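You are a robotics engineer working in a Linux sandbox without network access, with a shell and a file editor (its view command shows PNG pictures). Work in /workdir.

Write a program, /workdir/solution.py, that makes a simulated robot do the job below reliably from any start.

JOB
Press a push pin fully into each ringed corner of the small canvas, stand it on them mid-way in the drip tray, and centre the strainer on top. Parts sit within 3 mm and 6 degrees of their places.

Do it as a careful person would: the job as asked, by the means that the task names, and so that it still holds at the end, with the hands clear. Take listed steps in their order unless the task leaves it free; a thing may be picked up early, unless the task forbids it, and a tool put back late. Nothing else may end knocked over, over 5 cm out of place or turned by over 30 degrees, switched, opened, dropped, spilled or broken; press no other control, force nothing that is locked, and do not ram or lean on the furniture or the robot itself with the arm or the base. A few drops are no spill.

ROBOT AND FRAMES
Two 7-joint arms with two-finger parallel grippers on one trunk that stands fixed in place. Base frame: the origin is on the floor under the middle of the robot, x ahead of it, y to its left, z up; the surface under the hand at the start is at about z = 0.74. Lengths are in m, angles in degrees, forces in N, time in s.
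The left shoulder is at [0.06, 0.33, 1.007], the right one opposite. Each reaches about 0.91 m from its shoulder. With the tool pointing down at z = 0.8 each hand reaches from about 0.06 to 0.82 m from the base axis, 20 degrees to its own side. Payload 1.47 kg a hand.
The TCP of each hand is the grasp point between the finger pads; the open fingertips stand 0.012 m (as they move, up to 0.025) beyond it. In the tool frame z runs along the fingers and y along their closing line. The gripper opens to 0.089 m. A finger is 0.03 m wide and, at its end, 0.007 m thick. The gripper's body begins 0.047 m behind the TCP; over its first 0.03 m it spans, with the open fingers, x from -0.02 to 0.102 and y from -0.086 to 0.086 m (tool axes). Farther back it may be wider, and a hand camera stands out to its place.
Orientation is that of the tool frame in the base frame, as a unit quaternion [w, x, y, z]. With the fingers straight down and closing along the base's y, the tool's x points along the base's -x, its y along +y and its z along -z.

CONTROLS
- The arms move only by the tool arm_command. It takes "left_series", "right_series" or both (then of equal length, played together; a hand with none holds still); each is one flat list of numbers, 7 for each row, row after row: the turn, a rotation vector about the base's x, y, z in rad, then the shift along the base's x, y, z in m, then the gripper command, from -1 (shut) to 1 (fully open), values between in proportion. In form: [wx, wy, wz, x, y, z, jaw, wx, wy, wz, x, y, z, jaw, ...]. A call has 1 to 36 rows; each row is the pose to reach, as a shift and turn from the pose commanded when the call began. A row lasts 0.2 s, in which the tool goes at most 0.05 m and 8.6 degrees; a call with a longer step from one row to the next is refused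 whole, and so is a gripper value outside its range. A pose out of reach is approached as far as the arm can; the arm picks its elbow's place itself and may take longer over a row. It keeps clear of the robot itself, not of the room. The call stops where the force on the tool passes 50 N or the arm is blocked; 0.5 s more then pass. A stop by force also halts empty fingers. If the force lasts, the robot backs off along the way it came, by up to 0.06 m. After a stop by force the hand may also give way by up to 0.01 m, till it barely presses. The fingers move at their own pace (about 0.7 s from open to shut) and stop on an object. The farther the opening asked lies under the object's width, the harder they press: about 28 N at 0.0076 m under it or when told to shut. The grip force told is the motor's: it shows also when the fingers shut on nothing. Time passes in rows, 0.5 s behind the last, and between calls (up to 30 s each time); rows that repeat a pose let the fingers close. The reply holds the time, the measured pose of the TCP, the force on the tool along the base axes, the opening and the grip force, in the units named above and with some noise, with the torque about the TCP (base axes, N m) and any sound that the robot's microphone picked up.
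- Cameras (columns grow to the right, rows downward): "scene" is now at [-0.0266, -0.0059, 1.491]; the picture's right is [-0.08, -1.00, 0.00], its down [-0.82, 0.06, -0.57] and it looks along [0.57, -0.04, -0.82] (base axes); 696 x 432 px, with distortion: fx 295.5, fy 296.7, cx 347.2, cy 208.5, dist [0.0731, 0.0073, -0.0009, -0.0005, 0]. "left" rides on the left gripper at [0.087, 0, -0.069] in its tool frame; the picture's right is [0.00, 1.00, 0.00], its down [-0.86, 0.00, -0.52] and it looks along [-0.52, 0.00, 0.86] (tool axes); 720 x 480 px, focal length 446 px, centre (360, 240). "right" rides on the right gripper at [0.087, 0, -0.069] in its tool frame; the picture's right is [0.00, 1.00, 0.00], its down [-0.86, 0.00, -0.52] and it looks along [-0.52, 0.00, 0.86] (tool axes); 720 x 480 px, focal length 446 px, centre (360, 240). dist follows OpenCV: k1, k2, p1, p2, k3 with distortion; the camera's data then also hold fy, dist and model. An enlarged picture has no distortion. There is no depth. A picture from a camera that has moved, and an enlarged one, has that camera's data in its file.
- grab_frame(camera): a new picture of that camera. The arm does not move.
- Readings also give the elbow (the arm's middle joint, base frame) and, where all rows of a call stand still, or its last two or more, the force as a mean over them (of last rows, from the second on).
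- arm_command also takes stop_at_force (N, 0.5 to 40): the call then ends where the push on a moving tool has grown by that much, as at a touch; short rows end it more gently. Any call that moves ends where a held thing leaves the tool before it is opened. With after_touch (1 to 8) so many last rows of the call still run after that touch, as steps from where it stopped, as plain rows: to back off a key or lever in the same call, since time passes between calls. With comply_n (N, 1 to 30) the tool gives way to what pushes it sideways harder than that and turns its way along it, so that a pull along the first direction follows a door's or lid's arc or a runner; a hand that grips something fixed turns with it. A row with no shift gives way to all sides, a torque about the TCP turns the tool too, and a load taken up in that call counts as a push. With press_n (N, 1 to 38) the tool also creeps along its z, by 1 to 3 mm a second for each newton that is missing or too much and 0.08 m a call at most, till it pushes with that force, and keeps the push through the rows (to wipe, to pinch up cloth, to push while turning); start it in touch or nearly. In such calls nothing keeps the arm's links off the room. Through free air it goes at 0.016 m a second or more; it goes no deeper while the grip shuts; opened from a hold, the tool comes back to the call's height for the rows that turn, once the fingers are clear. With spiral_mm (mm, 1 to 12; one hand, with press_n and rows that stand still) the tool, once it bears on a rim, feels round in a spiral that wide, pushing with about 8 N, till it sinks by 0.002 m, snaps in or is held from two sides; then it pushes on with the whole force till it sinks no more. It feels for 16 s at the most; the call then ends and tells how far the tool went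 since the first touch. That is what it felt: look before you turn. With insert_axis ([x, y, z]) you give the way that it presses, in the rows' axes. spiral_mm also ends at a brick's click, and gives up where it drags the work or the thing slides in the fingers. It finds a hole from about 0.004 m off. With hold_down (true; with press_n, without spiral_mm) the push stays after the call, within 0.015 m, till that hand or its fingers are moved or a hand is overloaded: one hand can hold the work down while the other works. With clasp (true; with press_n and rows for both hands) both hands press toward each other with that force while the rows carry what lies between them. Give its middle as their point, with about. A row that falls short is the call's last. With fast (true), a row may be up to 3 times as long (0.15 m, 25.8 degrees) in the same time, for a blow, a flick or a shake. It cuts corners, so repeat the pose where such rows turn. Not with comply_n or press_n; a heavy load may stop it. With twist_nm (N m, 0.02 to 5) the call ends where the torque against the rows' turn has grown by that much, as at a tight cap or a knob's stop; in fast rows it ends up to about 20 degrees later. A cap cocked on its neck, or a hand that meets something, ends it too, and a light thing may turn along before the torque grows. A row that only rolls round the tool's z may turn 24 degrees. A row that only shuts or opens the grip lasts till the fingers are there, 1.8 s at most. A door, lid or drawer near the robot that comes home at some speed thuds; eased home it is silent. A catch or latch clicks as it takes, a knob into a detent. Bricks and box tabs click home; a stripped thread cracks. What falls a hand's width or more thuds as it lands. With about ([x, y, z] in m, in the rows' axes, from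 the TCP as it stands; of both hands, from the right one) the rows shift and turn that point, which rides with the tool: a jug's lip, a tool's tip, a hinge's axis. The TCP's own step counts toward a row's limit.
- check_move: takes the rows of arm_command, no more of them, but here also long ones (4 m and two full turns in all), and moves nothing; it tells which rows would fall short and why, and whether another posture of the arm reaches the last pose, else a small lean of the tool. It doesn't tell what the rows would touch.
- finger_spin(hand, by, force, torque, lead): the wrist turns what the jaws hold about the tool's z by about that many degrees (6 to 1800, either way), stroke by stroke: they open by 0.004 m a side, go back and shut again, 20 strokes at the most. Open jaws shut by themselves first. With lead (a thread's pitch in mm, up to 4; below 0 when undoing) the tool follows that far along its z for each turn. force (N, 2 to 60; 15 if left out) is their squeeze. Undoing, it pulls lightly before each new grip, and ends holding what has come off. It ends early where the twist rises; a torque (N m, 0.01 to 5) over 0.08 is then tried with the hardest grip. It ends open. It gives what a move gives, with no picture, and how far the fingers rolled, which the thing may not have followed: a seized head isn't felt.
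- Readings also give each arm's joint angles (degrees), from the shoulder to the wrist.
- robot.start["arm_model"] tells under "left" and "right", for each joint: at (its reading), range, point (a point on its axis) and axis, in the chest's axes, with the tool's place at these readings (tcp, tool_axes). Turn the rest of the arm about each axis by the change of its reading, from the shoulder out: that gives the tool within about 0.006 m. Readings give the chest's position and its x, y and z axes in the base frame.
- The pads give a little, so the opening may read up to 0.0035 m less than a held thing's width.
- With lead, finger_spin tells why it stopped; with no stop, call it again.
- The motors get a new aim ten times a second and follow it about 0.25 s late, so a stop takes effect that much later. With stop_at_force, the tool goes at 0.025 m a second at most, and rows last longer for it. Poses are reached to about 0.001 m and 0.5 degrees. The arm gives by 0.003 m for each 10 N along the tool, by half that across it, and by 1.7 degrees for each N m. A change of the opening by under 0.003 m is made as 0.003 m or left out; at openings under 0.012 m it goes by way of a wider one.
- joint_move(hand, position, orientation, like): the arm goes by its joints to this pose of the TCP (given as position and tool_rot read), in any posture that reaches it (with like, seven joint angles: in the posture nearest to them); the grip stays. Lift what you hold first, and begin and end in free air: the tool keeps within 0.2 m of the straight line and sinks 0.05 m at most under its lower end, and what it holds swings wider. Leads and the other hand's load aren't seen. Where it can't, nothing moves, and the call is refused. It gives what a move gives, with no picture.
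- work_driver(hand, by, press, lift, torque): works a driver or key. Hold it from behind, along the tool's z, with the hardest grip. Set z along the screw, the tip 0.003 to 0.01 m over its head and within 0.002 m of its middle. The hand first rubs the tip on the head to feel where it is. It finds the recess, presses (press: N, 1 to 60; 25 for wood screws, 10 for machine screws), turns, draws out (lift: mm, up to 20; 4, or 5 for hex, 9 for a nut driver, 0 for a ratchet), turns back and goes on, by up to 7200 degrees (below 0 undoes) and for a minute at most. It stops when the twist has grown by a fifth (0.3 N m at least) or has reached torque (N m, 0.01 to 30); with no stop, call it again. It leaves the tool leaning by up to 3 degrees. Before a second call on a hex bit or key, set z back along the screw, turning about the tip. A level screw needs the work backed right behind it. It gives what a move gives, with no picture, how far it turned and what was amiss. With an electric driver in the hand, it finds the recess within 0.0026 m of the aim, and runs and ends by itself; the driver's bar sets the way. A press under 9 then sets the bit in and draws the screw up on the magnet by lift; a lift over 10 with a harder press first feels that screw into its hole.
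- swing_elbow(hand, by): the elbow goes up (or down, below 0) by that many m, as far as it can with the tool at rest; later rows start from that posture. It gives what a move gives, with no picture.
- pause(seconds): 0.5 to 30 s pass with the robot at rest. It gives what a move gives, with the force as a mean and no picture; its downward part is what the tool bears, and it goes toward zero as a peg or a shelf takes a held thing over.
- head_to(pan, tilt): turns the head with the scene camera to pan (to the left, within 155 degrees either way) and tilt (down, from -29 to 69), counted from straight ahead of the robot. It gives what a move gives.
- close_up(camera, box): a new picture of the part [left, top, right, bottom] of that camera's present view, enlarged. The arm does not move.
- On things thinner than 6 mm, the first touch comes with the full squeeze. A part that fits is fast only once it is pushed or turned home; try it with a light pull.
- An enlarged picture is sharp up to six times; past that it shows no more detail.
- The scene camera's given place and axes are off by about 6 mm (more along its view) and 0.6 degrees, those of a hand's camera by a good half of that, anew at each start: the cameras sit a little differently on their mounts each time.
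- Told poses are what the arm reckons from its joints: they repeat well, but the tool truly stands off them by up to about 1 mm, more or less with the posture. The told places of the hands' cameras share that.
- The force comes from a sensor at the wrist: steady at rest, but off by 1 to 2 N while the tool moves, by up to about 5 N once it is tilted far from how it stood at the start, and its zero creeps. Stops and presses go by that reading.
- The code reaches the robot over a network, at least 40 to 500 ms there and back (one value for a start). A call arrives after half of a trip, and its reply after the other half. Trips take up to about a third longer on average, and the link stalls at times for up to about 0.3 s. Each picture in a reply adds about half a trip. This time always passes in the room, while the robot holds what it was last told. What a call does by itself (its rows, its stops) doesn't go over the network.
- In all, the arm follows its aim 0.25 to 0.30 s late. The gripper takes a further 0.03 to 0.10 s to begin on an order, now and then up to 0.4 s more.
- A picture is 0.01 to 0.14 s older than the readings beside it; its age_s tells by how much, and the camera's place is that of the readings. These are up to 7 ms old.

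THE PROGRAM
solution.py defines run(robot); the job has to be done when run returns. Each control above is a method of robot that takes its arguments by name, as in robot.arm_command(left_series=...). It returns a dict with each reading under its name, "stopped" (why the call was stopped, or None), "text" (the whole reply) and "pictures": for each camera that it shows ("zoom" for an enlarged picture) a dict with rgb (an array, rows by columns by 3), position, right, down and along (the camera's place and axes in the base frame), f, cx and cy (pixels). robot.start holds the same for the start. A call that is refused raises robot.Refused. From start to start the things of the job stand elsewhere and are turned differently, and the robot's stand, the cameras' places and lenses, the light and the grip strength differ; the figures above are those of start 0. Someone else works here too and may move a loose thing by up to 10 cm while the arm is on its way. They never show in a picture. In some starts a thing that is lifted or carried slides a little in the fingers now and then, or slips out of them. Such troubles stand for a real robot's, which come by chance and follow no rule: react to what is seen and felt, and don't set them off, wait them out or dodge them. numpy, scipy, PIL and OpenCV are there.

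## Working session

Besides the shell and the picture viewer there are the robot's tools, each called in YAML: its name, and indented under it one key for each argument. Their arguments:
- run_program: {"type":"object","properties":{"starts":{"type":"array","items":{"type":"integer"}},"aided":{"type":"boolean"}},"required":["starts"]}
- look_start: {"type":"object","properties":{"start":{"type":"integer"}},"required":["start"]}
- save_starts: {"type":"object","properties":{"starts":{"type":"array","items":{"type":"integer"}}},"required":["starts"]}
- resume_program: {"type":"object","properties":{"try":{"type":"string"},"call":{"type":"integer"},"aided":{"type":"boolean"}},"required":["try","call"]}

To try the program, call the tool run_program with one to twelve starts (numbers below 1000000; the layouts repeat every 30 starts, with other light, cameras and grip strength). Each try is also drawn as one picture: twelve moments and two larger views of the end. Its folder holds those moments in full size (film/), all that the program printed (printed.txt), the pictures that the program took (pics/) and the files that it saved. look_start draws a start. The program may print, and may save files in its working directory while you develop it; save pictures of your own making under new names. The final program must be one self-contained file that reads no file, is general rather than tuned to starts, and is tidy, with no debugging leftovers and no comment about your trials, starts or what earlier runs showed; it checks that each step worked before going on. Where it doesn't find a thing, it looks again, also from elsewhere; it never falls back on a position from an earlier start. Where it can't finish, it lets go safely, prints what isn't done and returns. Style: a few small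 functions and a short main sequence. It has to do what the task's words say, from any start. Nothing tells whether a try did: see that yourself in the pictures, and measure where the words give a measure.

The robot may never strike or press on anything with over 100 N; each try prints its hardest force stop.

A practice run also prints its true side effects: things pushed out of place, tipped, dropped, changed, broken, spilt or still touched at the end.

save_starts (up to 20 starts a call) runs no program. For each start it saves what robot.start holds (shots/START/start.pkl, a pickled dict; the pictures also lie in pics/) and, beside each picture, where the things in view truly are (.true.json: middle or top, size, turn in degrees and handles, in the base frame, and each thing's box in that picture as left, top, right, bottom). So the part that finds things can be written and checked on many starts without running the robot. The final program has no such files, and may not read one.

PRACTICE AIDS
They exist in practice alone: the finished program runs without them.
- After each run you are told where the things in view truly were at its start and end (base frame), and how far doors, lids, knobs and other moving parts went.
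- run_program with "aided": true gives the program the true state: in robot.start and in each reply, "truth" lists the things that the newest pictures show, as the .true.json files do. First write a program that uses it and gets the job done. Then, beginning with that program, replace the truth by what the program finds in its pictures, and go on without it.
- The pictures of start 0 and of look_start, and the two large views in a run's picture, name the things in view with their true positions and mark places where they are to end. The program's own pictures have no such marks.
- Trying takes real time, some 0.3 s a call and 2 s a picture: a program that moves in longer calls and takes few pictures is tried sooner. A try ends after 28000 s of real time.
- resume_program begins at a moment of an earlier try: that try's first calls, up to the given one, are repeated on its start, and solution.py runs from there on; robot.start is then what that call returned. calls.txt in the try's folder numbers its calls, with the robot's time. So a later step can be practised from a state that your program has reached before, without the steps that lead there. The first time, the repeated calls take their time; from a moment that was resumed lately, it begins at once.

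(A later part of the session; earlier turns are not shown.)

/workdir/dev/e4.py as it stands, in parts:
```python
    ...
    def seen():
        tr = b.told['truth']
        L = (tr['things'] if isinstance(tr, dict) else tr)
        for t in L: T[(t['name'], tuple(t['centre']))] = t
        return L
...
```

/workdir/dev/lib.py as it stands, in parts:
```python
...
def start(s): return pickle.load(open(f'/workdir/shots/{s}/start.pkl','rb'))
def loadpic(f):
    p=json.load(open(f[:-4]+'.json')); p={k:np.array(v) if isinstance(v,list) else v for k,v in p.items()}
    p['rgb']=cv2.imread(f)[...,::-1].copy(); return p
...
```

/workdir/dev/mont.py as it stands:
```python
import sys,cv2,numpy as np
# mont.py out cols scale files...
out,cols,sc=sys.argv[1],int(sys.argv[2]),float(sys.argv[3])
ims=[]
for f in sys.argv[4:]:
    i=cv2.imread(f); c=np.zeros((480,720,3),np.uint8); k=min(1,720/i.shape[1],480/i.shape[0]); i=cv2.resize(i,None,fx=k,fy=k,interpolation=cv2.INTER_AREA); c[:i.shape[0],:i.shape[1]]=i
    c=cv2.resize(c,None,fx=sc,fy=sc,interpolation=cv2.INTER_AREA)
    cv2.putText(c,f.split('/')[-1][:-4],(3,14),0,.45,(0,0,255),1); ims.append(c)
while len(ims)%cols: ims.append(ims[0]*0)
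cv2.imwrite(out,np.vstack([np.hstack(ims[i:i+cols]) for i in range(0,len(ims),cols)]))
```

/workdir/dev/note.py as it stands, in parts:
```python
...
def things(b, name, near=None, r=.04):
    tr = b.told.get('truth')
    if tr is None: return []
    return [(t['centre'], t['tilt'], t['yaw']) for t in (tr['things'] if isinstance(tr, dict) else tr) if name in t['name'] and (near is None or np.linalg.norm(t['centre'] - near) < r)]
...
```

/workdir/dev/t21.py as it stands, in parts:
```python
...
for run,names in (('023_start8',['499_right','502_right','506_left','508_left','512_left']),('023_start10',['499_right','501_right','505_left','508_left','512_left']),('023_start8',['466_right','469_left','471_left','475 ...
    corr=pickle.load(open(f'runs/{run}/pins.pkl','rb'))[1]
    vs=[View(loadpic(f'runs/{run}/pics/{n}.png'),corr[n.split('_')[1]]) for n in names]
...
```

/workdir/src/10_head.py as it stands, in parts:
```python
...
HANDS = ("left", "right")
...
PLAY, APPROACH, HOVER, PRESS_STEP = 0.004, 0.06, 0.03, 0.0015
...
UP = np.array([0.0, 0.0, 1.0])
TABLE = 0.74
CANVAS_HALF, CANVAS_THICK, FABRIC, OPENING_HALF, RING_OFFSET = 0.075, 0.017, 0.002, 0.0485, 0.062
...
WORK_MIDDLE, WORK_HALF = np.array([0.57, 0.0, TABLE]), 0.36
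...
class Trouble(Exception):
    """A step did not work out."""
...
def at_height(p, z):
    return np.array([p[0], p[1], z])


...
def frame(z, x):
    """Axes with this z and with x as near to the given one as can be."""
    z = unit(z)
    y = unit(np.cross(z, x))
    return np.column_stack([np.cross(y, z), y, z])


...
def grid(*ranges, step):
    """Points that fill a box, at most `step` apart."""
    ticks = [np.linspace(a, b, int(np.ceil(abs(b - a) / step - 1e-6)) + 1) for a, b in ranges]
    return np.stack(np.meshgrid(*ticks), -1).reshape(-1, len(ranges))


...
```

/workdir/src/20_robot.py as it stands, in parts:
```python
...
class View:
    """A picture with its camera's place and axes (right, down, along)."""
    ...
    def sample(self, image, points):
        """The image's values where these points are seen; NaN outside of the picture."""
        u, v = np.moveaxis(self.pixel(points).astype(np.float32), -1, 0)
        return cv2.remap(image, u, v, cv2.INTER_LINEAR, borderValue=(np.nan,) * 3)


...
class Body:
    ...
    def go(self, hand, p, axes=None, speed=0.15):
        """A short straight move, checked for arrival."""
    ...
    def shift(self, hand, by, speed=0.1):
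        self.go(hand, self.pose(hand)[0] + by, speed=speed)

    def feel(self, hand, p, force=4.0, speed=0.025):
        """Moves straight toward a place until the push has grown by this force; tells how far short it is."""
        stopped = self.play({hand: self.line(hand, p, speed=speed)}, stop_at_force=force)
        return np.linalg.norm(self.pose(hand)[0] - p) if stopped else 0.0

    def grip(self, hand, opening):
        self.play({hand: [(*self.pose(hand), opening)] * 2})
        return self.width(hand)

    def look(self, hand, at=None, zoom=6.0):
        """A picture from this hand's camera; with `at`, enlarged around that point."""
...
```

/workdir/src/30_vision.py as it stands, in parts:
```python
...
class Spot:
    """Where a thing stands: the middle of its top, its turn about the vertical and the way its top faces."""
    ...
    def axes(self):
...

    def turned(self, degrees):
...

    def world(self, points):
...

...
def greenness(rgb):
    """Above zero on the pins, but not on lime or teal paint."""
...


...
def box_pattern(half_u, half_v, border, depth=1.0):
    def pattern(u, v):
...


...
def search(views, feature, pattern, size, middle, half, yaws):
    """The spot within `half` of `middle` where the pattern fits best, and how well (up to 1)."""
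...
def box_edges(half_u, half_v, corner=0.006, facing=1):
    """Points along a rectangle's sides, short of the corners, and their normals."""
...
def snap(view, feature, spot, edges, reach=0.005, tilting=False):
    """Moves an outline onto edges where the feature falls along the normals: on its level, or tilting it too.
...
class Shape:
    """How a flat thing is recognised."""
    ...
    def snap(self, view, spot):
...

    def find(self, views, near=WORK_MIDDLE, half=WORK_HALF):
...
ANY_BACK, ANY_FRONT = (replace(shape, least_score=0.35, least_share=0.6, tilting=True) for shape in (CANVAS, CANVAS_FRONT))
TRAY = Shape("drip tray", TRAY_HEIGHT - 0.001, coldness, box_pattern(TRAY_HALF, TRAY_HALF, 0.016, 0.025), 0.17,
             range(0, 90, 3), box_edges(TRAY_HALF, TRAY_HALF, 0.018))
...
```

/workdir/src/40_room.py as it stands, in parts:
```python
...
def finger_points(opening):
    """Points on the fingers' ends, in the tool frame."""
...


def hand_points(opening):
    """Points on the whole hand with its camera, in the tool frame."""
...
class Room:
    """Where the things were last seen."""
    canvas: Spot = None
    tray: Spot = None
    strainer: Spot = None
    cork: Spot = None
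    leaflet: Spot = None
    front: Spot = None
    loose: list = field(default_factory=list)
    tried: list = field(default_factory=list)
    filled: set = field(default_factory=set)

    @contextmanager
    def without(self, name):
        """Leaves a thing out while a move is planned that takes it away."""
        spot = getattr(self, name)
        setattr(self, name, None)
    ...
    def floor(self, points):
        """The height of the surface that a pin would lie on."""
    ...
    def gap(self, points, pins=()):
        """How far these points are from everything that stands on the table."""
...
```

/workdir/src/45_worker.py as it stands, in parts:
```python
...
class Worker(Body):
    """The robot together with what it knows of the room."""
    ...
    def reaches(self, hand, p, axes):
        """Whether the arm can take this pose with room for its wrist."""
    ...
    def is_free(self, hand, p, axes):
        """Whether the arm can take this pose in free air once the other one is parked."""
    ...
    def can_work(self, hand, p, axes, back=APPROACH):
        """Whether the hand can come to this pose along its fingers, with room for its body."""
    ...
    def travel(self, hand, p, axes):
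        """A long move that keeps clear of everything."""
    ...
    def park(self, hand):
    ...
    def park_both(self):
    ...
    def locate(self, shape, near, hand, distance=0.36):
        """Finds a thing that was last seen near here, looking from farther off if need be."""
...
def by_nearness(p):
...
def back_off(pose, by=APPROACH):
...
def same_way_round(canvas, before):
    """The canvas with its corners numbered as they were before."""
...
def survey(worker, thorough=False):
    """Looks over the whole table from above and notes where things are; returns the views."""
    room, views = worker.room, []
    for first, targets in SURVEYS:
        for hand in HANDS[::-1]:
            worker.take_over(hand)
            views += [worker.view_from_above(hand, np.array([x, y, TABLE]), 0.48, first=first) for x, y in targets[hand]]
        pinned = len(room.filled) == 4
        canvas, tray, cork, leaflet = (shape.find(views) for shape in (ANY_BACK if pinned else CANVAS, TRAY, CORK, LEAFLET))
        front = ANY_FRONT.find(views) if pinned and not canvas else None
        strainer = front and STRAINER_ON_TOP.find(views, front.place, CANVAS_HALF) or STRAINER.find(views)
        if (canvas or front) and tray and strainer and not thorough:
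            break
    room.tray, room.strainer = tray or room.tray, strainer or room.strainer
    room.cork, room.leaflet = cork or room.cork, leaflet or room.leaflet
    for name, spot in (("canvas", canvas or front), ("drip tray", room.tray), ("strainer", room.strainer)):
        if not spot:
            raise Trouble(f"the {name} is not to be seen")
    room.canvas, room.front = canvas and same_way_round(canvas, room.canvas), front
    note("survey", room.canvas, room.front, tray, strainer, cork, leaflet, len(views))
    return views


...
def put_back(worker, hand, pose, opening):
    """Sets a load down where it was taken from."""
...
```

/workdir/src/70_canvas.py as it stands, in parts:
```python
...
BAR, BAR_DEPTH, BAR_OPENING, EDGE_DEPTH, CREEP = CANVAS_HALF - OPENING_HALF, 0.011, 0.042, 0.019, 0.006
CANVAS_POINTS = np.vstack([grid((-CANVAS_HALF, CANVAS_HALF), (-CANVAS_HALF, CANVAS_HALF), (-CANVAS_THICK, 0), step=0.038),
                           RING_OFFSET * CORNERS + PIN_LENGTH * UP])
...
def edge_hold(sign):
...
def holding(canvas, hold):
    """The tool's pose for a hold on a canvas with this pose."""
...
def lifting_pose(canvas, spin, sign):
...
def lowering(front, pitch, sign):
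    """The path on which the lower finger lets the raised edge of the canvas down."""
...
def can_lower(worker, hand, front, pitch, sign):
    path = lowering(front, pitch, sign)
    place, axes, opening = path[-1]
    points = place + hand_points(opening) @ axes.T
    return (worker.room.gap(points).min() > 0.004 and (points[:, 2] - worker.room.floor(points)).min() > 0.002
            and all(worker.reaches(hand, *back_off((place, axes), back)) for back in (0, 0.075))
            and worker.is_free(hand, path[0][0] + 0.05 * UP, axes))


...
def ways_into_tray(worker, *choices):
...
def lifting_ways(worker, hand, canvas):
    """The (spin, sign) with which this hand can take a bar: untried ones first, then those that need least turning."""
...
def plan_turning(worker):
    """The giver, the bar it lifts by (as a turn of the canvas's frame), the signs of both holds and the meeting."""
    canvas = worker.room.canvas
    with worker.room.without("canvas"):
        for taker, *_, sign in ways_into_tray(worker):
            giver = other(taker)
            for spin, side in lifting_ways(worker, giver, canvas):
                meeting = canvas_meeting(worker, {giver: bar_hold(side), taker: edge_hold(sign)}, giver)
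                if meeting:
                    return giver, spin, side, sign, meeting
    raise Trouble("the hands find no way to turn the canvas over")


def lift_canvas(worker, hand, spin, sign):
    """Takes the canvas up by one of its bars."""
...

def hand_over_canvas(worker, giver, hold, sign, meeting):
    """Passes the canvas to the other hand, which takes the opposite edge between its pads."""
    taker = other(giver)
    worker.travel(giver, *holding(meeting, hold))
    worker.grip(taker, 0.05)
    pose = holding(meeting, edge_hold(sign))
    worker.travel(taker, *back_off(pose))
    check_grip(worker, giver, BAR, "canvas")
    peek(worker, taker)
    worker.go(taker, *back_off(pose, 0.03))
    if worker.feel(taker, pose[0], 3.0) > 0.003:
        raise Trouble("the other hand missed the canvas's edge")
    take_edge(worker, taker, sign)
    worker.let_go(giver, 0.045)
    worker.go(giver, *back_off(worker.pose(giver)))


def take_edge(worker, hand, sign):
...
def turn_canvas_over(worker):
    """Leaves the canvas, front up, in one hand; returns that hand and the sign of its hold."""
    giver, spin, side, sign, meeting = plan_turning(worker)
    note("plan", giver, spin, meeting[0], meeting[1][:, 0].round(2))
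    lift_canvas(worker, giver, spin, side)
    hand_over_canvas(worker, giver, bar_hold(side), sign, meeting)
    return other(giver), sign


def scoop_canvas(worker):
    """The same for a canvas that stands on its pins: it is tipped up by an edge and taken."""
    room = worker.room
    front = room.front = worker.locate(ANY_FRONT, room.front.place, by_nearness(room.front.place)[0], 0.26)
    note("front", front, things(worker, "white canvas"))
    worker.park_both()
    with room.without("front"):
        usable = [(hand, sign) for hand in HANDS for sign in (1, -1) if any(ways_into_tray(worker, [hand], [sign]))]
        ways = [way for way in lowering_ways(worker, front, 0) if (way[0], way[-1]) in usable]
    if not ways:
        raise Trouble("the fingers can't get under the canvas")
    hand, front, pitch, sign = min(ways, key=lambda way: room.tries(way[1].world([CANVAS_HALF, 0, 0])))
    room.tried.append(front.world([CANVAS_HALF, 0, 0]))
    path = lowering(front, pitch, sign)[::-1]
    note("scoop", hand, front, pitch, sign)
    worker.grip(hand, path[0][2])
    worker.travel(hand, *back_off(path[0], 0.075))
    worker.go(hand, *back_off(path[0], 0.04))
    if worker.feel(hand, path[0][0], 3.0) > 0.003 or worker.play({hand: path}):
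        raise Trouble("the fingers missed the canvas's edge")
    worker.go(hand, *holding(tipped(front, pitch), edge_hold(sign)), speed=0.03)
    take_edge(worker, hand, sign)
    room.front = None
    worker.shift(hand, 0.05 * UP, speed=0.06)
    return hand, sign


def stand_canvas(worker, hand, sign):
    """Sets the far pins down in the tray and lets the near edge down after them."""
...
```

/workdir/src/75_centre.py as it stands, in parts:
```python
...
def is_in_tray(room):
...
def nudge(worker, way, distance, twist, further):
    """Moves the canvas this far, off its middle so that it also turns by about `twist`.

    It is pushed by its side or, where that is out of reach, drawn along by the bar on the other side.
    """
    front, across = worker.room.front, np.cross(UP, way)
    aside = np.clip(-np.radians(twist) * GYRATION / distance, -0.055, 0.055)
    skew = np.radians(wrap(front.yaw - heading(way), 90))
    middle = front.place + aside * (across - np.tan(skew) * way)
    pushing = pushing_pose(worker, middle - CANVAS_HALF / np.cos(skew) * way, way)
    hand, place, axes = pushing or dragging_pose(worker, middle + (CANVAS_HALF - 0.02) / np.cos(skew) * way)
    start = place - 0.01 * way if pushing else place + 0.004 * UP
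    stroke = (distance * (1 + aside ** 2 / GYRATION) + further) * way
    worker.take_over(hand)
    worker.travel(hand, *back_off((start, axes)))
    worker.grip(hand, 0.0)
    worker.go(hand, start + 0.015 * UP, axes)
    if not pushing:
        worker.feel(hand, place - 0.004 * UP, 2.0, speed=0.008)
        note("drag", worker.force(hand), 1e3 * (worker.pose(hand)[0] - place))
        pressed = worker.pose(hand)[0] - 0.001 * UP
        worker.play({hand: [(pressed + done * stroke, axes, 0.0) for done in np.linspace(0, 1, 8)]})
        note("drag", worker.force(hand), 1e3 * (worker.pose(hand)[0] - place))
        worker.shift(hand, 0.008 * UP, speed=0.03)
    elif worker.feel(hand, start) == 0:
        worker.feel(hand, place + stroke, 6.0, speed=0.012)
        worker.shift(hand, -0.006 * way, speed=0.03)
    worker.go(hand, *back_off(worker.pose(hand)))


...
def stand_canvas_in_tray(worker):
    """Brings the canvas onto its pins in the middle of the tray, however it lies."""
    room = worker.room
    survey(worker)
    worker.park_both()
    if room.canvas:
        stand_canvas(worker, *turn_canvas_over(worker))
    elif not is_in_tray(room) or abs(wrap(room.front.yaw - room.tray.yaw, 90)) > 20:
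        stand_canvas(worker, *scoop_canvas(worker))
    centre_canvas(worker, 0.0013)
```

```bash
cd /workdir && sed -i 's/pressed = worker.pose(hand)\[0\] - 0.001 \* UP/pressed = worker.pose(hand)[0] - 0.0015 * UP/' src/75_centre.py && for s in 23 24 9 27; do echo == $s; grep -v "peek\|heard" runs/028_start$s/log.txt | awk '/checkpoint pins/{f=1} f' | grep "DROP\|TROUBLE\|survey\|front\|scoop" | cut -c1-250 | head -14; done
```

```text
== 23
[353 471s r506] survey Spot([476.3 -44.2],82.5,z755.0,t0.2) None Spot([705.   53.4],0.1) Spot([ 842.4 -123.5],0.0) Spot([483.5  99.2],0.1) Spot([628.  229.6],0.9) 4
[375 509s r540] DROP 0.1 [ 0.5603 -0.0315  0.9328]
[375 509s r540] TROUBLE dev drop
[388 526s r558] survey Spot([543.8 -14.5],14.7,z763.8,t5.3) None Spot([705.1  53.4],0.1) Spot([ 842.4 -123.2],0.0) Spot([488.6  96.9],0.4) Spot([628.  229.6],0.9) 4
[411 568s r593] DROP 0.4 [ 0.6342 -0.0019  0.9392]
[411 568s r593] TROUBLE dev drop
[424 585s r616] survey Spot([739.1  69.6],52.4,z765.6,t4.6) None Spot([706.6  53.2],-0.0) Spot([ 842.4 -123.2],0.0) Spot([487.4  98.1],0.1) Spot([628.  229.6],0.9) 4
[448 628s r656] DROP 0.8 [0.6845 0.0088 0.9215]
[448 628s r656] TROUBLE dev drop
[461 645s r700] survey None Spot([645.7  79.7],5.0,z778.4,t1.6) Spot([706.4  53.3],-0.1) Spot([ 842.3 -123.4],0.0) Spot([484.9  98.9],0.1) Spot([628.  229.6],0.9) 4
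[464 656s r706] front Spot([645.6  79.5],5.0,z778.0,t1.6) [([0.646, 0.079, 0.771], 178, 95.0)]
[465 659s r709] TROUBLE the fingers can't get under the canvas
[476 672s r740] survey None Spot([645.9  79.7],5.0,z778.6,t1.4) Spot([706.8  53.1],-0.1) Spot([ 842.2 -123.1],0.0) Spot([484.8  98.9],0.1) Spot([628.  229.5],0.9) 4
[479 683s r746] front Spot([645.8  79.7],5.0,z778.0,t1.7) [([0.646, 0.079, 0.771], 178, 95.0)]
== 24
[298 428s r443] survey Spot([413.  -42.4],40.5,z754.9,t0.1) None Spot([ 676.6 -108.2],45.3) Spot([ 485.9 -169.7],0.0) Spot([553.5  79.7],135.0) Spot([755.7  91.6],-36.8) 4
[321 473s r483] DROP 0.2 [ 0.5524 -0.0656  0.9355]
[321 473s r483] TROUBLE dev drop
[334 488s r501] survey Spot([571.3 -89.8],13.3,z769.3,t0.1) None Spot([ 676.8 -108. ],45.3) Spot([ 484.7 -170.1],0.0) Spot([553.4  79.7],135.0) Spot([755.7  91.5],-36.8) 4
[357 530s r539] DROP 0.6 [ 0.5793 -0.0966  0.9508]
[357 530s r539] TROUBLE dev drop
[370 549s r560] survey Spot([ 652.9 -167.8],31.0,z769.5,t0.1) None Spot([ 676.5 -108.3],45.3) Spot([ 484.1 -169.9],0.0) Spot([556.2  79.6],135.1) Spot([755.6  91.5],-36.8) 4
[371 556s r564] TROUBLE the hands find no way to turn the canvas over
[382 571s r583] survey Spot([ 652.9 -167.8],31.0,z769.6,t0.1) None Spot([ 676.8 -108.2],45.3) Spot([ 484.1 -170. ],0.0) Spot([557.1  79.5],135.1) Spot([756.  92.],-36.8) 4
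[383 578s r588] TROUBLE the hands find no way to turn the canvas over
[394 592s r607] survey Spot([ 652.8 -168. ],31.0,z769.3,t0.2) None Spot([ 677.3 -107.9],45.4) Spot([ 483.8 -170.1],0.0) Spot([554.1  75.2],135.5) Spot([757.8  89.7],-36.8) 4
[395 599s r611] TROUBLE the hands find no way to turn the canvas over
[406 614s r637] survey Spot([ 652.9 -168.1],31.0,z769.3,t0.2) None Spot([ 676.5 -108.1],45.3) Spot([ 483.3 -171.6],0.0) Spot([553.3  79.5],135.2) Spot([757.8  89.8],-36.8) 4
[407 621s r642] TROUBLE the hands find no way to turn the canvas over
== 9
[324 444s r465] survey Spot([503.6 -17.5],3.0,z753.6,t0.1) None Spot([705.6 102.6],0.3) Spot([737.9 -56.9],0.0) Spot([483.4 147.1],0.2) Spot([608.1 268.7],-3.0) 4
[346 481s r501] DROP 0.1 [0.5634 0.0143 0.9307]
[346 481s r501] TROUBLE dev drop
[359 497s r519] survey Spot([550.7  38.5],17.2,z763.1,t5.8) None Spot([705.5 102.5],0.3) Spot([738.2 -56.3],0.0) Spot([484.9 145.4],0.2) Spot([608.1 268.9],-3.0) 4
[383 540s r559] DROP 0.6 [0.6399 0.0261 0.9719]
[383 540s r559] TROUBLE dev drop
[404 579s r622] TROUBLE the canvas is not to be seen
[424 631s r713] TROUBLE the canvas is not to be seen
[444 683s r801] TROUBLE the canvas is not to be seen
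[464 732s r874] TROUBLE the canvas is not to be seen
[484 782s r945] TROUBLE the canvas is not to be seen
[504 830s r993] TROUBLE the canvas is not to be seen
[524 880s r1044] TROUBLE the canvas is not to be seen
[544 929s r1101] TROUBLE the canvas is not to be seen
== 27
[329 464s r482] survey Spot([471.  -12.7],41.0,z755.1,t0.1) None Spot([ 679.8 -107.5],45.7) Spot([ 575.  -261.1],0.0) Spot([553.8  76. ],135.3) Spot([773.   94.9],-46.7) 4
[339 485s r496] TROUBLE the left arm was held up on its way (stopped (left hand): the held thing left the tool; the commanded pose is now the measured one)
[352 502s r516] survey Spot([463.9 -29.8],27.6,z755.4,t0.1) None Spot([ 679.7 -107.3],45.8) Spot([ 575.2 -260.1],0.0) Spot([555.  81.],135.2) Spot([771.   96.9],-46.7) 4
[374 540s r549] DROP 0.1 [ 0.5338 -0.1378  0.977 ]
[374 540s r549] TROUBLE dev drop
[395 577s r613] TROUBLE the canvas is not to be seen
[415 628s r709] TROUBLE the canvas is not to be seen
[435 681s r790] TROUBLE the canvas is not to be seen
[455 731s r861] TROUBLE the canvas is not to be seen
[475 783s r918] TROUBLE the canvas is not to be seen
[495 837s r971] TROUBLE the canvas is not to be seen
[515 888s r1024] TROUBLE the canvas is not to be seen
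[535 941s r1074] TROUBLE the canvas is not to be seen
```

```bash
cd /workdir && python dev/mont.py /tmp/m.png 3 0.7 runs/028_start23/film/$(ls runs/028_start23/film | tail -1) runs/028_start24/film/$(ls runs/028_start24/film | tail -1) runs/028_start9/film/$(ls runs/028_start9/film | tail -1) runs/028_start27/film/$(ls runs/028_start27/film | tail -1); ls runs/028_start23/film
```

```text
00_0s.png
01_47s.png
02_74s.png
03_112s.png
04_157s.png
05_195s.png
06_270s.png
07_333s.png
08_459s.png
09_633s.png
10_707s.png
11_821s.png
```

View /tmp/m.png

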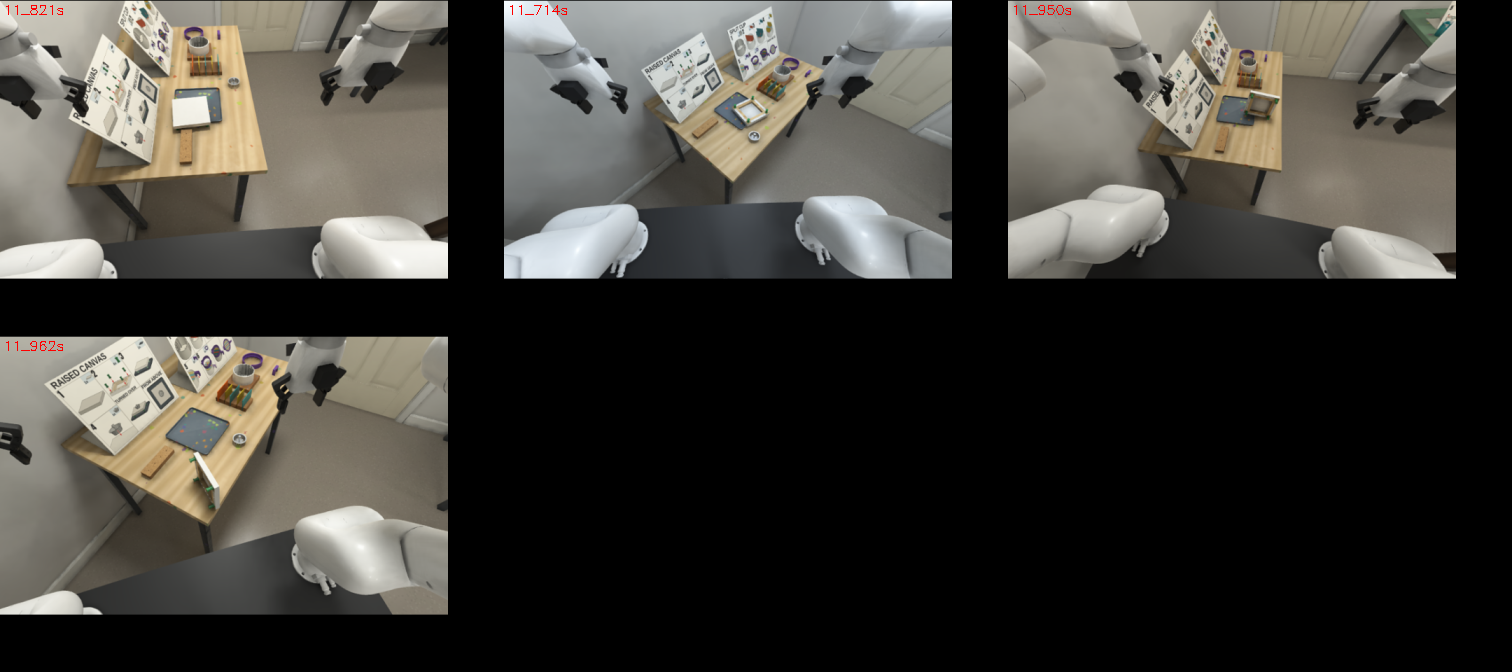

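```bash
cd /workdir && cat dev/t22.py | head -40; cat > dev/t31.py <<'E'
import sys; sys.path.insert(0,'dev')
from lib import *
class R: 
    Refused=Exception
    def __init__(s,k): s.start=start(k)
note=lambda *a,**k:None
w=Worker(R(23))
S=lambda x,y,z,yaw:Spot(np.array([x/1e3,y/1e3,z]),yaw)
r=w.room; r.tray=S(706.4,53.3,.753,-.1); r.strainer=S(842.3,-123.4,.7603,0); r.cork=S(484.9,98.9,.76,.1); r.leaflet=S(628,229.6,.74,.9)
print([ (h,round(f.yaw),p,s) for h,f,p,s in ways_into_tray(w)][:10])
front=S(645.6,79.5,.778,5)
for hand in HANDS:
  for k in range(0,360,90):
    for sign in (1,-1):
      for pitch in (37,45,55,65):
        f=front.turned(k); path=lowering(f,pitch,sign); place,axes,opening=path[-1]
        pts=place+hand_points(opening)@axes.T
        a=[w.reaches(hand,*back_off((place,axes),b)) for b in (0,.075)]
        if any(a): print(hand,k,sign,pitch,round(1e3*r.gap(pts).min(),1),round(1e3*(pts[:,2]-r.floor(pts)).min(),1),a,w.is_free(hand,path[0][0]+.05*UP,axes))
E
python dev/t31.py
```

```text
exec(open("/workdir/dev/t15.py").read().split("\nif __name__")[0])
import sys
from multiprocessing import Pool
Z=[]
def bj(self,hand,q):
    q0=self.joints(hand); Z.append(max(self.arms[hand].pose(j)[0][2] for j in np.linspace(q0,q,8)) if len(self.load[hand].points) else 0); by_joints(self,hand,q)
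Worker.by_joints=bj
def one(s):
    w=Worker(Fake(start(s))); w.n=0; msg=[]; w.room=truth_room(s); w.park_both(); t0=time.time()
    try:
        g,spin,side,sign,m=plan_turning(w); t=other(g); n0=w.n
        pose=lifting_pose(w.room.canvas,spin,side); w.opening[g]=.042
        w.travel(g,*back_off(pose,.12)); w.room.canvas=None; w.load[g]=canvas_load(bar_hold(side),None); w.opening[g]=.026
        by_joints(w,g,w.arms[g].solve(pose[0]+.07*UP,pose[1])); n=w.n
        w.travel(g,*holding(m,bar_hold(side))); msg.append(w.n-n); n=w.n; w.opening[t]=.05
        w.travel(t,*back_off(holding(m,edge_hold(sign)))); msg.append(w.n-n)
        by_joints(w,t,w.arms[t].solve(*holding(m,edge_hold(sign)))); w.load[g]=Load(); w.load[t]=canvas_load(edge_hold(sign),None); w.opening[t]=0
        by_joints(w,g,w.arms[g].solve(*back_off(holding(m,bar_hold(side))))); n=w.n
        w.park(g); msg.append(w.n-n); n=w.n
        way=next(ways_into_tray(w,[t],[sign])); p,a=holding(tipped(*way[1:3]),edge_hold(sign)); w.travel(t,p+.05*UP,a); msg.append(w.n-n)
        msg+= ['zmax',round(max(Z[-3:]),2),g,m[0].round(2),'tray',w.room.tray.place[:2].round(2),'pitch',way[2]]
    except Trouble as e: msg.append(str(e))
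    # pin meetings
    for giver in HANDS:
      for slant in (-120,-90,90,120):
        w=Worker(Fake(start(s))); w.n=0; w.room=truth_room(s); w.park_both()
        held=Pin(np.array([0.004*np.sign(slant),0,.019]),turn([0,1,0],slant)@UP)
        try:
            w.opening[giver]=0; w.travel(giver,np.array([.55,.03*SIDE[giver],.83]),pointing(-30*SIDE[giver]))
            poses=pin_meeting(w,giver,held); n=w.n
            w.travel(giver,*poses[giver]); w.opening[other(giver)]=.026; w.travel(other(giver),*back_off(poses[other(giver)]))
            msg.append(f'{w.n-n}@{poses[giver][0][2]:.2f}')
        except Trouble as e: msg.append(f'[{giver}{slant} {e}]')
    return f'{s} '+' '.join(map(str,msg))+f' {time.time()-t0:.0f}s'
with Pool(2) as p:
    for r in p.map(one,range(30)): print(r)
[('right', 270, 37, -1), ('right', 270, 39, -1), ('right', 270, 41, -1), ('right', 180, 43, 1), ('right', 270, 43, -1), ('left', 180, 43, -1), ('right', 180, 45, 1), ('right', 270, 45, -1), ('left', 180, 45, -1), ('right', 180, 47, 1)]
left 90 1 55 -2.6 -0.2 [np.True_, np.True_] True
left 90 1 65 -2.9 -0.4 [np.True_, np.True_] True
left 90 -1 65 -2.9 -0.4 [np.True_, False] True
left 180 1 65 -1.7 3.6 [np.True_, np.True_] True
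left 180 -1 37 -6.4 3.6 [np.True_, np.True_] True
left 180 -1 45 -2.7 4.0 [np.True_, np.True_] True
left 180 -1 55 -2.6 3.8 [np.True_, np.True_] True
left 180 -1 65 -1.7 3.6 [np.True_, np.True_] True
left 270 1 65 17.9 -0.4 [np.True_, False] True
left 270 -1 65 17.9 -0.4 [np.True_, False] True
right 180 1 37 -6.4 3.6 [np.True_, np.True_] True
right 180 1 45 -2.7 4.0 [np.True_, np.True_] True
right 180 1 55 -2.6 3.8 [np.True_, np.True_] True
right 180 1 65 -1.7 3.6 [np.True_, np.True_] True
right 180 -1 65 -1.7 3.6 [np.True_, np.True_] True
right 270 1 55 13.9 -0.2 [np.True_, False] True
right 270 1 65 17.9 -0.4 [np.True_, np.True_] True
right 270 -1 37 -0.3 -0.4 [np.True_, np.True_] True
right 270 -1 45 6.6 0.0 [np.True_, np.True_] True
right 270 -1 55 13.9 -0.2 [np.True_, np.True_] True
right 270 -1 65 17.9 -0.4 [np.True_, np.True_] True
```

```bash
cd /workdir && sed -n 1,40p dev/t15.py | cut -c1-220; grep -h "DROP" -A3 runs/028_start*/log.txt | grep survey | cut -c1-150 | awk '{print $5,$6,$7,$8,$9,$10,$11,$12}' | head -50
```

```text
exec(open('/workdir/dev/t9.py').read().split("if __name__")[0])
def by_joints(self,hand,q):
    self.told[hand+'_joint angles']=q; p,ax=self.arms[hand].pose(q); x,y,z,w=Rotation.from_matrix(ax).as_quat()
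    self.told[hand+'_position']=p; self.told[hand+'_tool_rot']=[w,x,y,z]; self.n+=1
Worker.by_joints=by_joints; Worker.look=lambda *a,**k: None; Worker.grip=lambda *a: None
def pins_of(s):
    th={}
    for c in ['scene','left','right']:
        for t in json.load(open(f'/workdir/shots/{s}/pics/000_{c}.true.json'))['things']:
            if 'pin' in t['name']: th[tuple(t['centre'])]=t
    return list(th.values())
if __name__=='__main__':
  for s in range(30):
    w=Worker(Fake(start(s))); w.n=0; msg=[]
    try:
        for first,targets in SURVEYS:
            for hand in HANDS[::-1]:
                w.take_over(hand)
                for x,y in targets[hand]: w.view_from_above(hand,np.array([x,y,TABLE]),.48,first=first)
            w.room=truth_room(s)
        n1=w.n
        for hand in HANDS:
            w.take_over(hand); c=w.room.canvas
            w.view_from_above(hand,c.place,.36)
            for off,lean in ((0,5),(90,35),(-90,35)):
                w.view(hand,c.place,.28,[(off*k,lean+more) for k in (1,.7,.4) for more in (0,-15,15)])
        for t in pins_of(s):
          try:
            p=np.array(t['centre']); hand=by_nearness(p)[0]; w.take_over(hand)
            w.view_from_above(hand,p,.22,zoom=4); a=w.pose(hand)[0]+w.pose(hand)[1]@CAMERA_IN_TOOL-p
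            for stances in ([(off, lean) for off in (0, 25, -25, 50, -50,75,-75,100,-100) for lean in (0, 62, 10)],[(off, lean) for lean in (60, 5, 50) for off in (60, -60, 35, -35, 90, -90)]):
                w.view(hand,p,.22,stances,zoom=4); msg.append(f'{angle(a,w.pose(hand)[0]+w.pose(hand)[1]@CAMERA_IN_TOOL-p):.0f}')
            msg.append('|')
          except Trouble as e: msg.append(str((p,e)))
        w.park_both()
    except Trouble as e: msg.append(str(e))
    print(s,n1,w.n,*msg)
Spot([518.4 48.6],17.2,z763.3,t6.2) None Spot([655.2 101.8],0.1) Spot([645.2 -77. ],0.0)
None Spot([595.6 -10.3],41.4,z778.7,t1.4) Spot([655.7 101.1],0.1) Spot([646.6 -74.9],0.0) Spot([434.7
None Spot([742. 158.7],19.9,z779.1,t1.3) Spot([656.9 100.5],0.3) Spot([646.8 -76.3],0.0) Spot([433.7
Spot([517.4 -18. ],58.1,z761.8,t4.5) None Spot([705. 102.5],0.1) Spot([712.3 -56.4],0.0)
None Spot([574.4 90.5],38.1,z778.2,t1.6) Spot([705.4 102.4],0.1) Spot([712.4 -56.5],0.0) Spot([
None Spot([717.2 99.5],17.2,z779.9,t0.2) Spot([706.7 102.5],0.4) Spot([712.1 -56.5],0.0) Spot([488.8
Spot([514.8 -18.8],88.5,z767.8,t7.9) None Spot([677.3 -38.6],44.7) Spot([ 511.1 -116.2],0.0)
None Spot([535.2 122.2],47.4,z775.9,t0.7) Spot([678.2 -37.9],45.3) Spot([ 510.7 -121.6],0.0)
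None Spot([706.8 -39. ],22.0,z786.6,t4.4) Spot([678.5 -37.2],45.4) Spot([ 510.8
Spot([543.8 -14.5],14.7,z763.8,t5.3) None Spot([705.1 53.4],0.1) Spot([ 842.4 -123.2],0.0)
Spot([739.1 69.6],52.4,z765.6,t4.6) None Spot([706.6 53.2],-0.0) Spot([ 842.4 -123.2],0.0)
None Spot([645.7 79.7],5.0,z778.4,t1.6) Spot([706.4 53.3],-0.1) Spot([ 842.3 -123.4],0.0)
Spot([571.3 -89.8],13.3,z769.3,t0.1) None Spot([ 676.8 -108. ],45.3) Spot([
Spot([ 652.9 -167.8],31.0,z769.5,t0.1) None Spot([ 676.5 -108.3],45.3) Spot([
Spot([453.5 19.5],76.4,z763.8,t5.9) None Spot([608.2 102.1],0.2) Spot([ 565.4 -115.3],0.0)
None Spot([546.4 10. ],3.9,z779.8,t2.2) Spot([608.2 102. ],0.2) Spot([
None Spot([631.7 74.5],85.4,z782.9,t0.2) Spot([608.5 101.8],0.2) Spot([ 565.4 -115.4],0.0)
Spot([379.3 0.8],87.9,z752.9,t0.0) None Spot([606.7 103.1],0.0) Spot([670. -86.],0.0) Spot([386.2
None Spot([438.3 162.2],11.1,z779.5,t1.5) Spot([606.8 103.2],-0.0) Spot([670.1 -85.8],0.0) Spot([
None Spot([579.6 121.6],84.7,z785.5,t3.2) Spot([607.7 102.7],-0.1) Spot([670.1 -85.9],0.0) Spot([387.2
Spot([648.3 84. ],17.0,z766.1,t5.2) None Spot([701.9 101.1],0.0) Spot([650.6 -81.2],0.0)
Spot([705.1 113.4],53.3,z763.3,t4.2) None Spot([702.1 101.4],-0.0) Spot([650.6 -81.1],0.0) Spot([484.9
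None Spot([664.4 89.1],75.3,z782.4,t1.8) Spot([701.9 101.2],-0.0) Spot([650.4 -81.1],0.0) Spot([487.8
Spot([ 597.9 -180.1],15.0,z763.4,t5.3) None Spot([ 746.8 -107.5],45.2) Spot([
Spot([ 767.6 -125.6],78.7,z764.0,t4.4) None Spot([ 745.8 -107.7],45.2) Spot([
None Spot([ 719.6 -143.4],56.1,z782.6,t0.7) Spot([ 746.8 -107.4],45.2) Spot([
Spot([450.6 -17.6],14.7,z762.6,t6.4) None Spot([604.8 52.3],-0.2) Spot([ 697.1 -129.
None Spot([536.5 -25.8],61.3,z781.8,t1.5) Spot([604.4 51.9],-0.2) Spot([ 697.1 -129.1],0.0)
None Spot([633.5 47.1],0.9,z781.7,t0.7) Spot([603.3 52.6],-0.1) Spot([ 697.1 -128.9],0.0)
Spot([550.7 38.5],17.2,z763.1,t5.8) None Spot([705.5 102.5],0.3) Spot([738.2 -56.3],0.0) Spot([484.9
```

```bash
cd /workdir && ls runs/028_start9/pics | tail -16 | tr '\n' ' '; ls runs/028_start27/pics | tail -16 | tr '\n' ' '; grep -h "truly, at the end" runs/028_start9/*.txt runs/028_start27/*.txt 2>/dev/null | head -2 | cut -c1-600; ls runs/028_start9; python dev/mont.py /tmp/m.png 4 0.52 $(ls runs/028_start9/pics/*.png | tail -7) $(ls runs/028_start27/pics/*.png | tail -7)
```

```text
577_left.json 577_left.png 583_right.json 583_right.png 585_right.json 585_right.png 588_left.json 588_left.png 590_left.json 590_left.png 593_right.json 593_right.png 595_right.json 595_right.png 598_left.json 598_left.png 568_left.json 568_left.png 574_right.json 574_right.png 576_right.json 576_right.png 579_left.json 579_left.png 581_left.json 581_left.png 584_right.json 584_right.png 586_right.json 586_right.png 589_left.json 589_left.png calls.txt
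film
film.png
log.txt
pics
pins.pkl
printed.txt
ready.pkl
solution.py
```

View /tmp/m.png

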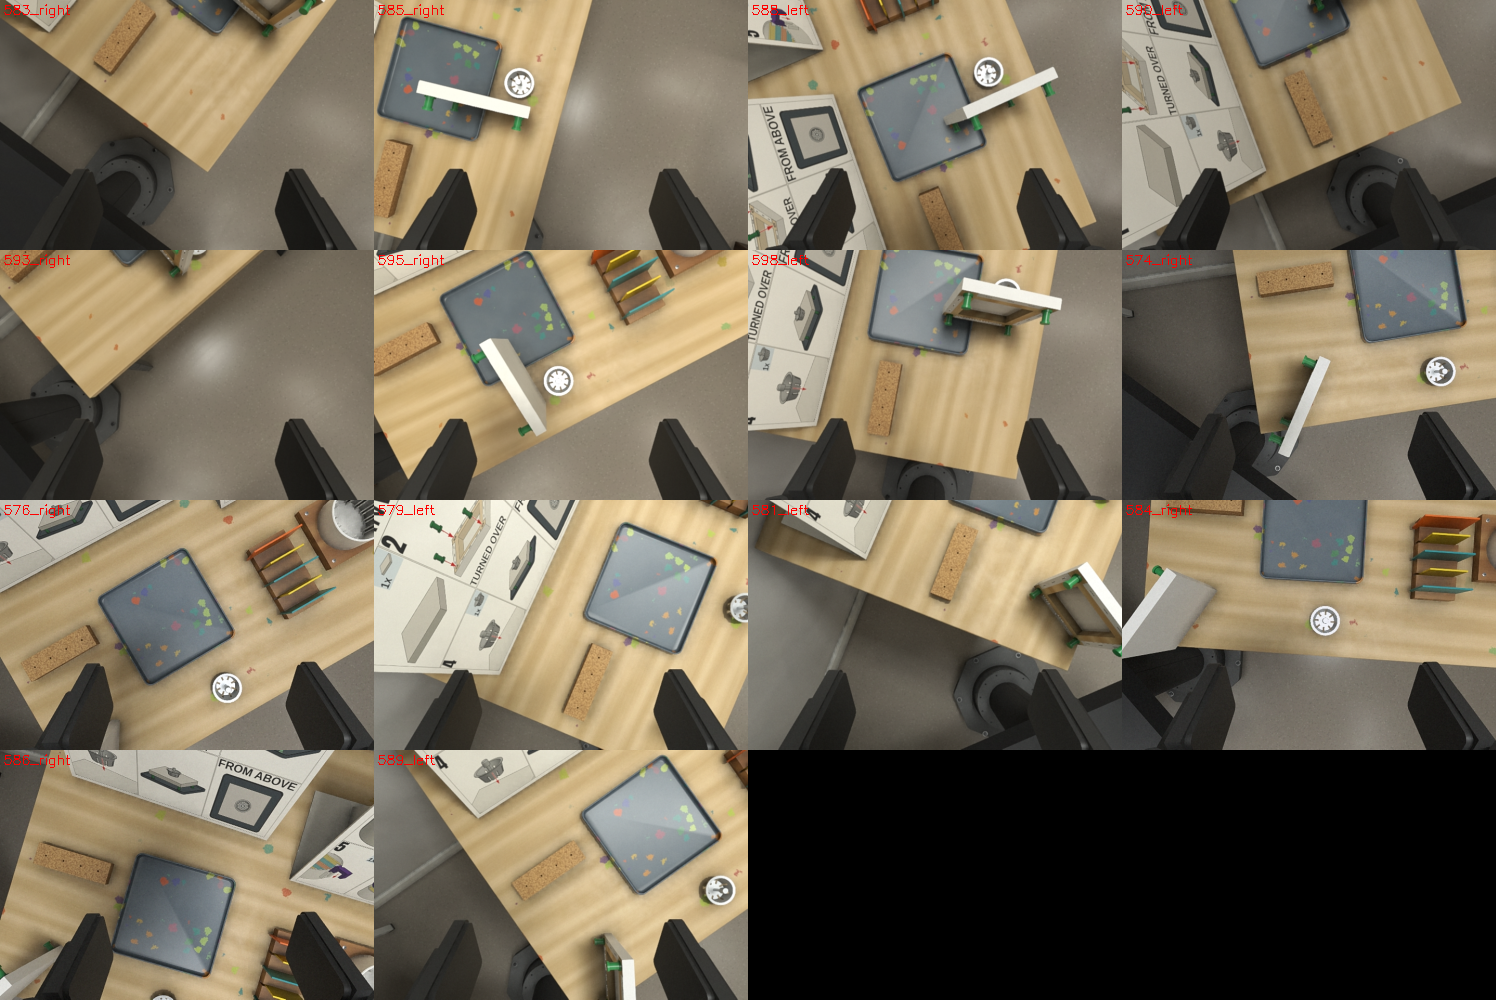

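```bash
cd /workdir && python - <<'E'
def sub(p,a,b):
    s=open(p).read(); assert s.count(a)==1,(p,a,s.count(a)); open(p,'w').write(s.replace(a,b))
sub('src/30_vision.py','''TRAY = Shape(''','''CANVAS_TOP = Shape("canvas's edge", 2 * CANVAS_HALF, whiteness, box_pattern(CANVAS_HALF, CANVAS_THICK / 2, 0.01), 0.088,
                   range(0, 180, 3), box_edges(CANVAS_HALF, CANVAS_THICK / 2, 0.003), 0.6, 0.6, tilting=True)
TRAY = Shape(''')
sub('src/40_room.py','''    """Where the things were last seen."""
    canvas: Spot = None
''','''    """Where the things were last seen. The canvas shows its back (`canvas`), its `front` or an `edge`."""
    canvas: Spot = None
    front: Spot = None
    edge: Spot = None
    home: Spot = None
''')
sub('src/40_room.py','''    leaflet: Spot = None
    front: Spot = None
''','''    leaflet: Spot = None
''')
sub('src/45_worker.py','''        if (canvas or front) and tray and strainer and not thorough:
            break
''','''        if (canvas or front) and tray and strainer and not thorough:
            break
    edge = CANVAS_TOP.find(views) if pinned and not (canvas or front) else None
''')
sub('src/45_worker.py','(("canvas", canvas or front), ','(("canvas", canvas or front or edge), ')
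sub('src/45_worker.py','''    room.canvas, room.front = canvas and same_way_round(canvas, room.canvas), front
    note("survey", room.canvas, room.front,''','''    room.canvas, room.front, room.edge = canvas and same_way_round(canvas, room.canvas), front, edge
    room.home = room.home or canvas
    note("survey", room.canvas, room.front, room.edge,''')
sub('src/70_canvas.py','''    points = place + hand_points(opening) @ axes.T
    return (worker.room.gap(points).min() > 0.004 and (points[:, 2] - worker.room.floor(points)).min() > 0.002
''','''    points = place + hand_points(opening) @ axes.T
    tips, body = np.split(points[:, 2] - worker.room.floor(points), [len(finger_points(opening))])
    return (worker.room.gap(points).min() > 0.004 and tips.min() > -0.0015 and body.min() > 0.002
''')
sub('src/70_canvas.py','''                    return giver, spin, side, sign, meeting
    raise Trouble("the hands find no way to turn the canvas over")
''','''                    return giver, spin, side, sign, meeting
    return None
''')
sub('src/70_canvas.py','''def hand_over_canvas(''','''def fetch_canvas(worker):
    """Lays the canvas back where it was first."""
    room = worker.room
    canvas, home = room.canvas, same_way_round(room.home, room.canvas)
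    with room.without("canvas"):
        ways = [(hand, way) for hand in by_nearness(canvas.place) for way in lifting_ways(worker, hand, canvas)
                if way in lifting_ways(worker, hand, home)]
        if not ways or room.gap(home.world(CANVAS_POINTS)).min() < 0:
            raise Trouble("the canvas can't be taken from where it lies")
    hand, way = ways[0]
    note("fetch", hand, way)
    lift_canvas(worker, hand, *way)
    put_back(worker, hand, lifting_pose(home, *way), BAR_OPENING)
    room.canvas = worker.locate(ANY_BACK, home.place, hand)
    worker.park(hand)


def hand_over_canvas(''')
sub('src/70_canvas.py','''    giver, spin, side, sign, meeting = plan_turning(worker)
''','''    plan = plan_turning(worker)
    if not plan:
        fetch_canvas(worker)
        plan = plan_turning(worker)
    if not plan:
        raise Trouble("the hands find no way to turn the canvas over")
    giver, spin, side, sign, meeting = plan
''')
sub('src/70_canvas.py','''def scoop_canvas(worker):''','''def standing_holds(worker):
    """The (hand, sign) of the holds on an edge with which the canvas can be stood in the tray."""
    return [(hand, sign) for hand in HANDS[::-1] for sign in (1, -1) if any(ways_into_tray(worker, [hand], [sign]))]


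def pluck_canvas(worker):
    """The same for a canvas that stands on an edge: it is taken by the upper one."""
    room = worker.room
    hand = by_nearness(room.edge.place)[0]
    top = worker.locate(CANVAS_TOP, room.edge.place, hand, 0.26)
    view, pins = worker.look(hand), grid((-RING_OFFSET, RING_OFFSET), (0.014, 0.024), (-0.01, -0.01), step=0.124)
    top = max((Spot(top.place, top.yaw + by) for by in (0, 180)),
              key=lambda spot: np.nansum(greenness(view.sample(view.rgb, spot.world(pins)[None]))))
    note("top", top, things(worker, "white canvas"))
    canvas = top.world([0, CANVAS_THICK / 2, -CANVAS_HALF]), frame(top.axes[:, 1], UP)
    worker.park_both()
    for hand, sign in standing_holds(worker):
        pose = holding(canvas, edge_hold(sign))
        if worker.can_work(hand, *pose, 2 * APPROACH):
            worker.grip(hand, 0.05)
            worker.travel(hand, *back_off(pose, 2 * APPROACH))
            worker.go(hand, *back_off(pose, 0.03))
            worker.feel(hand, pose[0], 3.0)
            take_edge(worker, hand, sign)
            worker.shift(hand, 0.05 * UP, speed=0.06)
            return hand, sign
    raise Trouble("the canvas's edge is out of reach")


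def scoop_canvas(worker):''')
sub('src/70_canvas.py','''        usable = [(hand, sign) for hand in HANDS for sign in (1, -1) if any(ways_into_tray(worker, [hand], [sign]))]
''','''        usable = standing_holds(worker)
''')
sub('src/75_centre.py','''    elif not is_in_tray(room)''','''    elif room.edge:
        stand_canvas(worker, *pluck_canvas(worker))
    elif not is_in_tray(room)''')
E
cat > dev/t32.py <<'E'
import sys,time; sys.path.insert(0,'dev')
from lib import *
for run in ('028_start9','028_start27'):
    r,corr,_,_=pickle.load(open(f'runs/{run}/pins.pkl','rb'))
    fs=sorted(glob.glob(f'runs/{run}/pics/*.png'))[-7:]
    V=[View(loadpic(f),corr[f.split('_')[-1][:-4]]) for f in fs]
    sh=CANVAS_TOP
    for f,some in [('all',V)]+[(f,[v]) for f,v in zip(fs,V)]:
        spot,score=search(some,sh.feature,sh.pattern,sh.size,at_height(WORK_MIDDLE,TABLE+sh.height),WORK_HALF,sh.yaws)
        s,share=max((sh.snap(v,spot) for v in V),key=lambda f:f[1])
        print(run,f[-14:],round(score,2),round(share,2),s.place.round(4),round(s.yaw,1),s.normal.round(2))
    t=time.time(); print(sh.find(V),time.time()-t)
E
python dev/t32.py
```

```text
028_start9 all 0.73 1.0 [ 0.6841 -0.0318  0.9143] 92.5 [ 0.   -0.23  0.97]
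028_start9 /583_right.png 0.61 0.23 [ 0.4889 -0.1022  0.9277] 177.7 [-0.14 -0.65  0.75]
028_start9 /585_right.png 0.79 1.0 [ 0.6841 -0.0318  0.9144] 92.4 [ 0.   -0.23  0.97]
028_start9 s/588_left.png 0.8 1.0 [ 0.6841 -0.0318  0.9144] 92.3 [ 0.   -0.23  0.97]
028_start9 s/590_left.png 0.65 0.36 [0.4962 0.0019 0.8875] 179.4 [-0.01 -0.04  1.  ]
028_start9 /593_right.png 0.67 0.25 [ 0.5215 -0.1836  0.5306] 179.9 [ 0.04 -0.03  1.  ]
028_start9 /595_right.png 0.79 1.0 [ 0.6841 -0.0318  0.9144] 92.4 [ 0.   -0.23  0.97]
028_start9 s/598_left.png 0.75 1.0 [ 0.6841 -0.0318  0.9145] 92.5 [ 0.   -0.23  0.97]
Spot(place=array([ 0.6841, -0.0318,  0.9143]), yaw=np.float64(92.45053470057076), normal=array([ 0.0045, -0.2337,  0.9723])) 1.2309925556182861
028_start27 all 0.73 0.98 [ 0.3733 -0.0779  0.9005] 13.6 [-0.14 -0.02  0.99]
028_start27 /574_right.png 0.73 0.98 [ 0.3733 -0.0779  0.9005] 13.6 [-0.14 -0.02  0.99]
028_start27 /576_right.png 0.73 0.2 [ 0.717  -0.3338  0.9396] 138.7 [-0.04  0.27  0.96]
028_start27 s/579_left.png 0.66 0.47 [0.5407 0.0442 0.8499] 130.4 [0.14 0.39 0.91]
028_start27 s/581_left.png 0.68 0.39 [ 0.4017 -0.0711  0.9027] 13.2 [0.04 0.01 1.  ]
028_start27 /584_right.png 0.69 0.98 [ 0.3733 -0.0779  0.9005] 13.6 [-0.14 -0.02  0.99]
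028_start27 /586_right.png 0.65 0.27 [0.7039 0.1178 0.8308] 129.9 [0.61 0.6  0.51]
028_start27 s/589_left.png 0.69 0.29 [0.6193 0.0774 0.8771] 135.5 [ 0.62 -0.76  0.21]
Spot(place=array([ 0.3733, -0.0779,  0.9005]), yaw=np.float64(13.56535516393811), normal=array([-0.1377, -0.0218,  0.9902])) 1.3155670166015625
```

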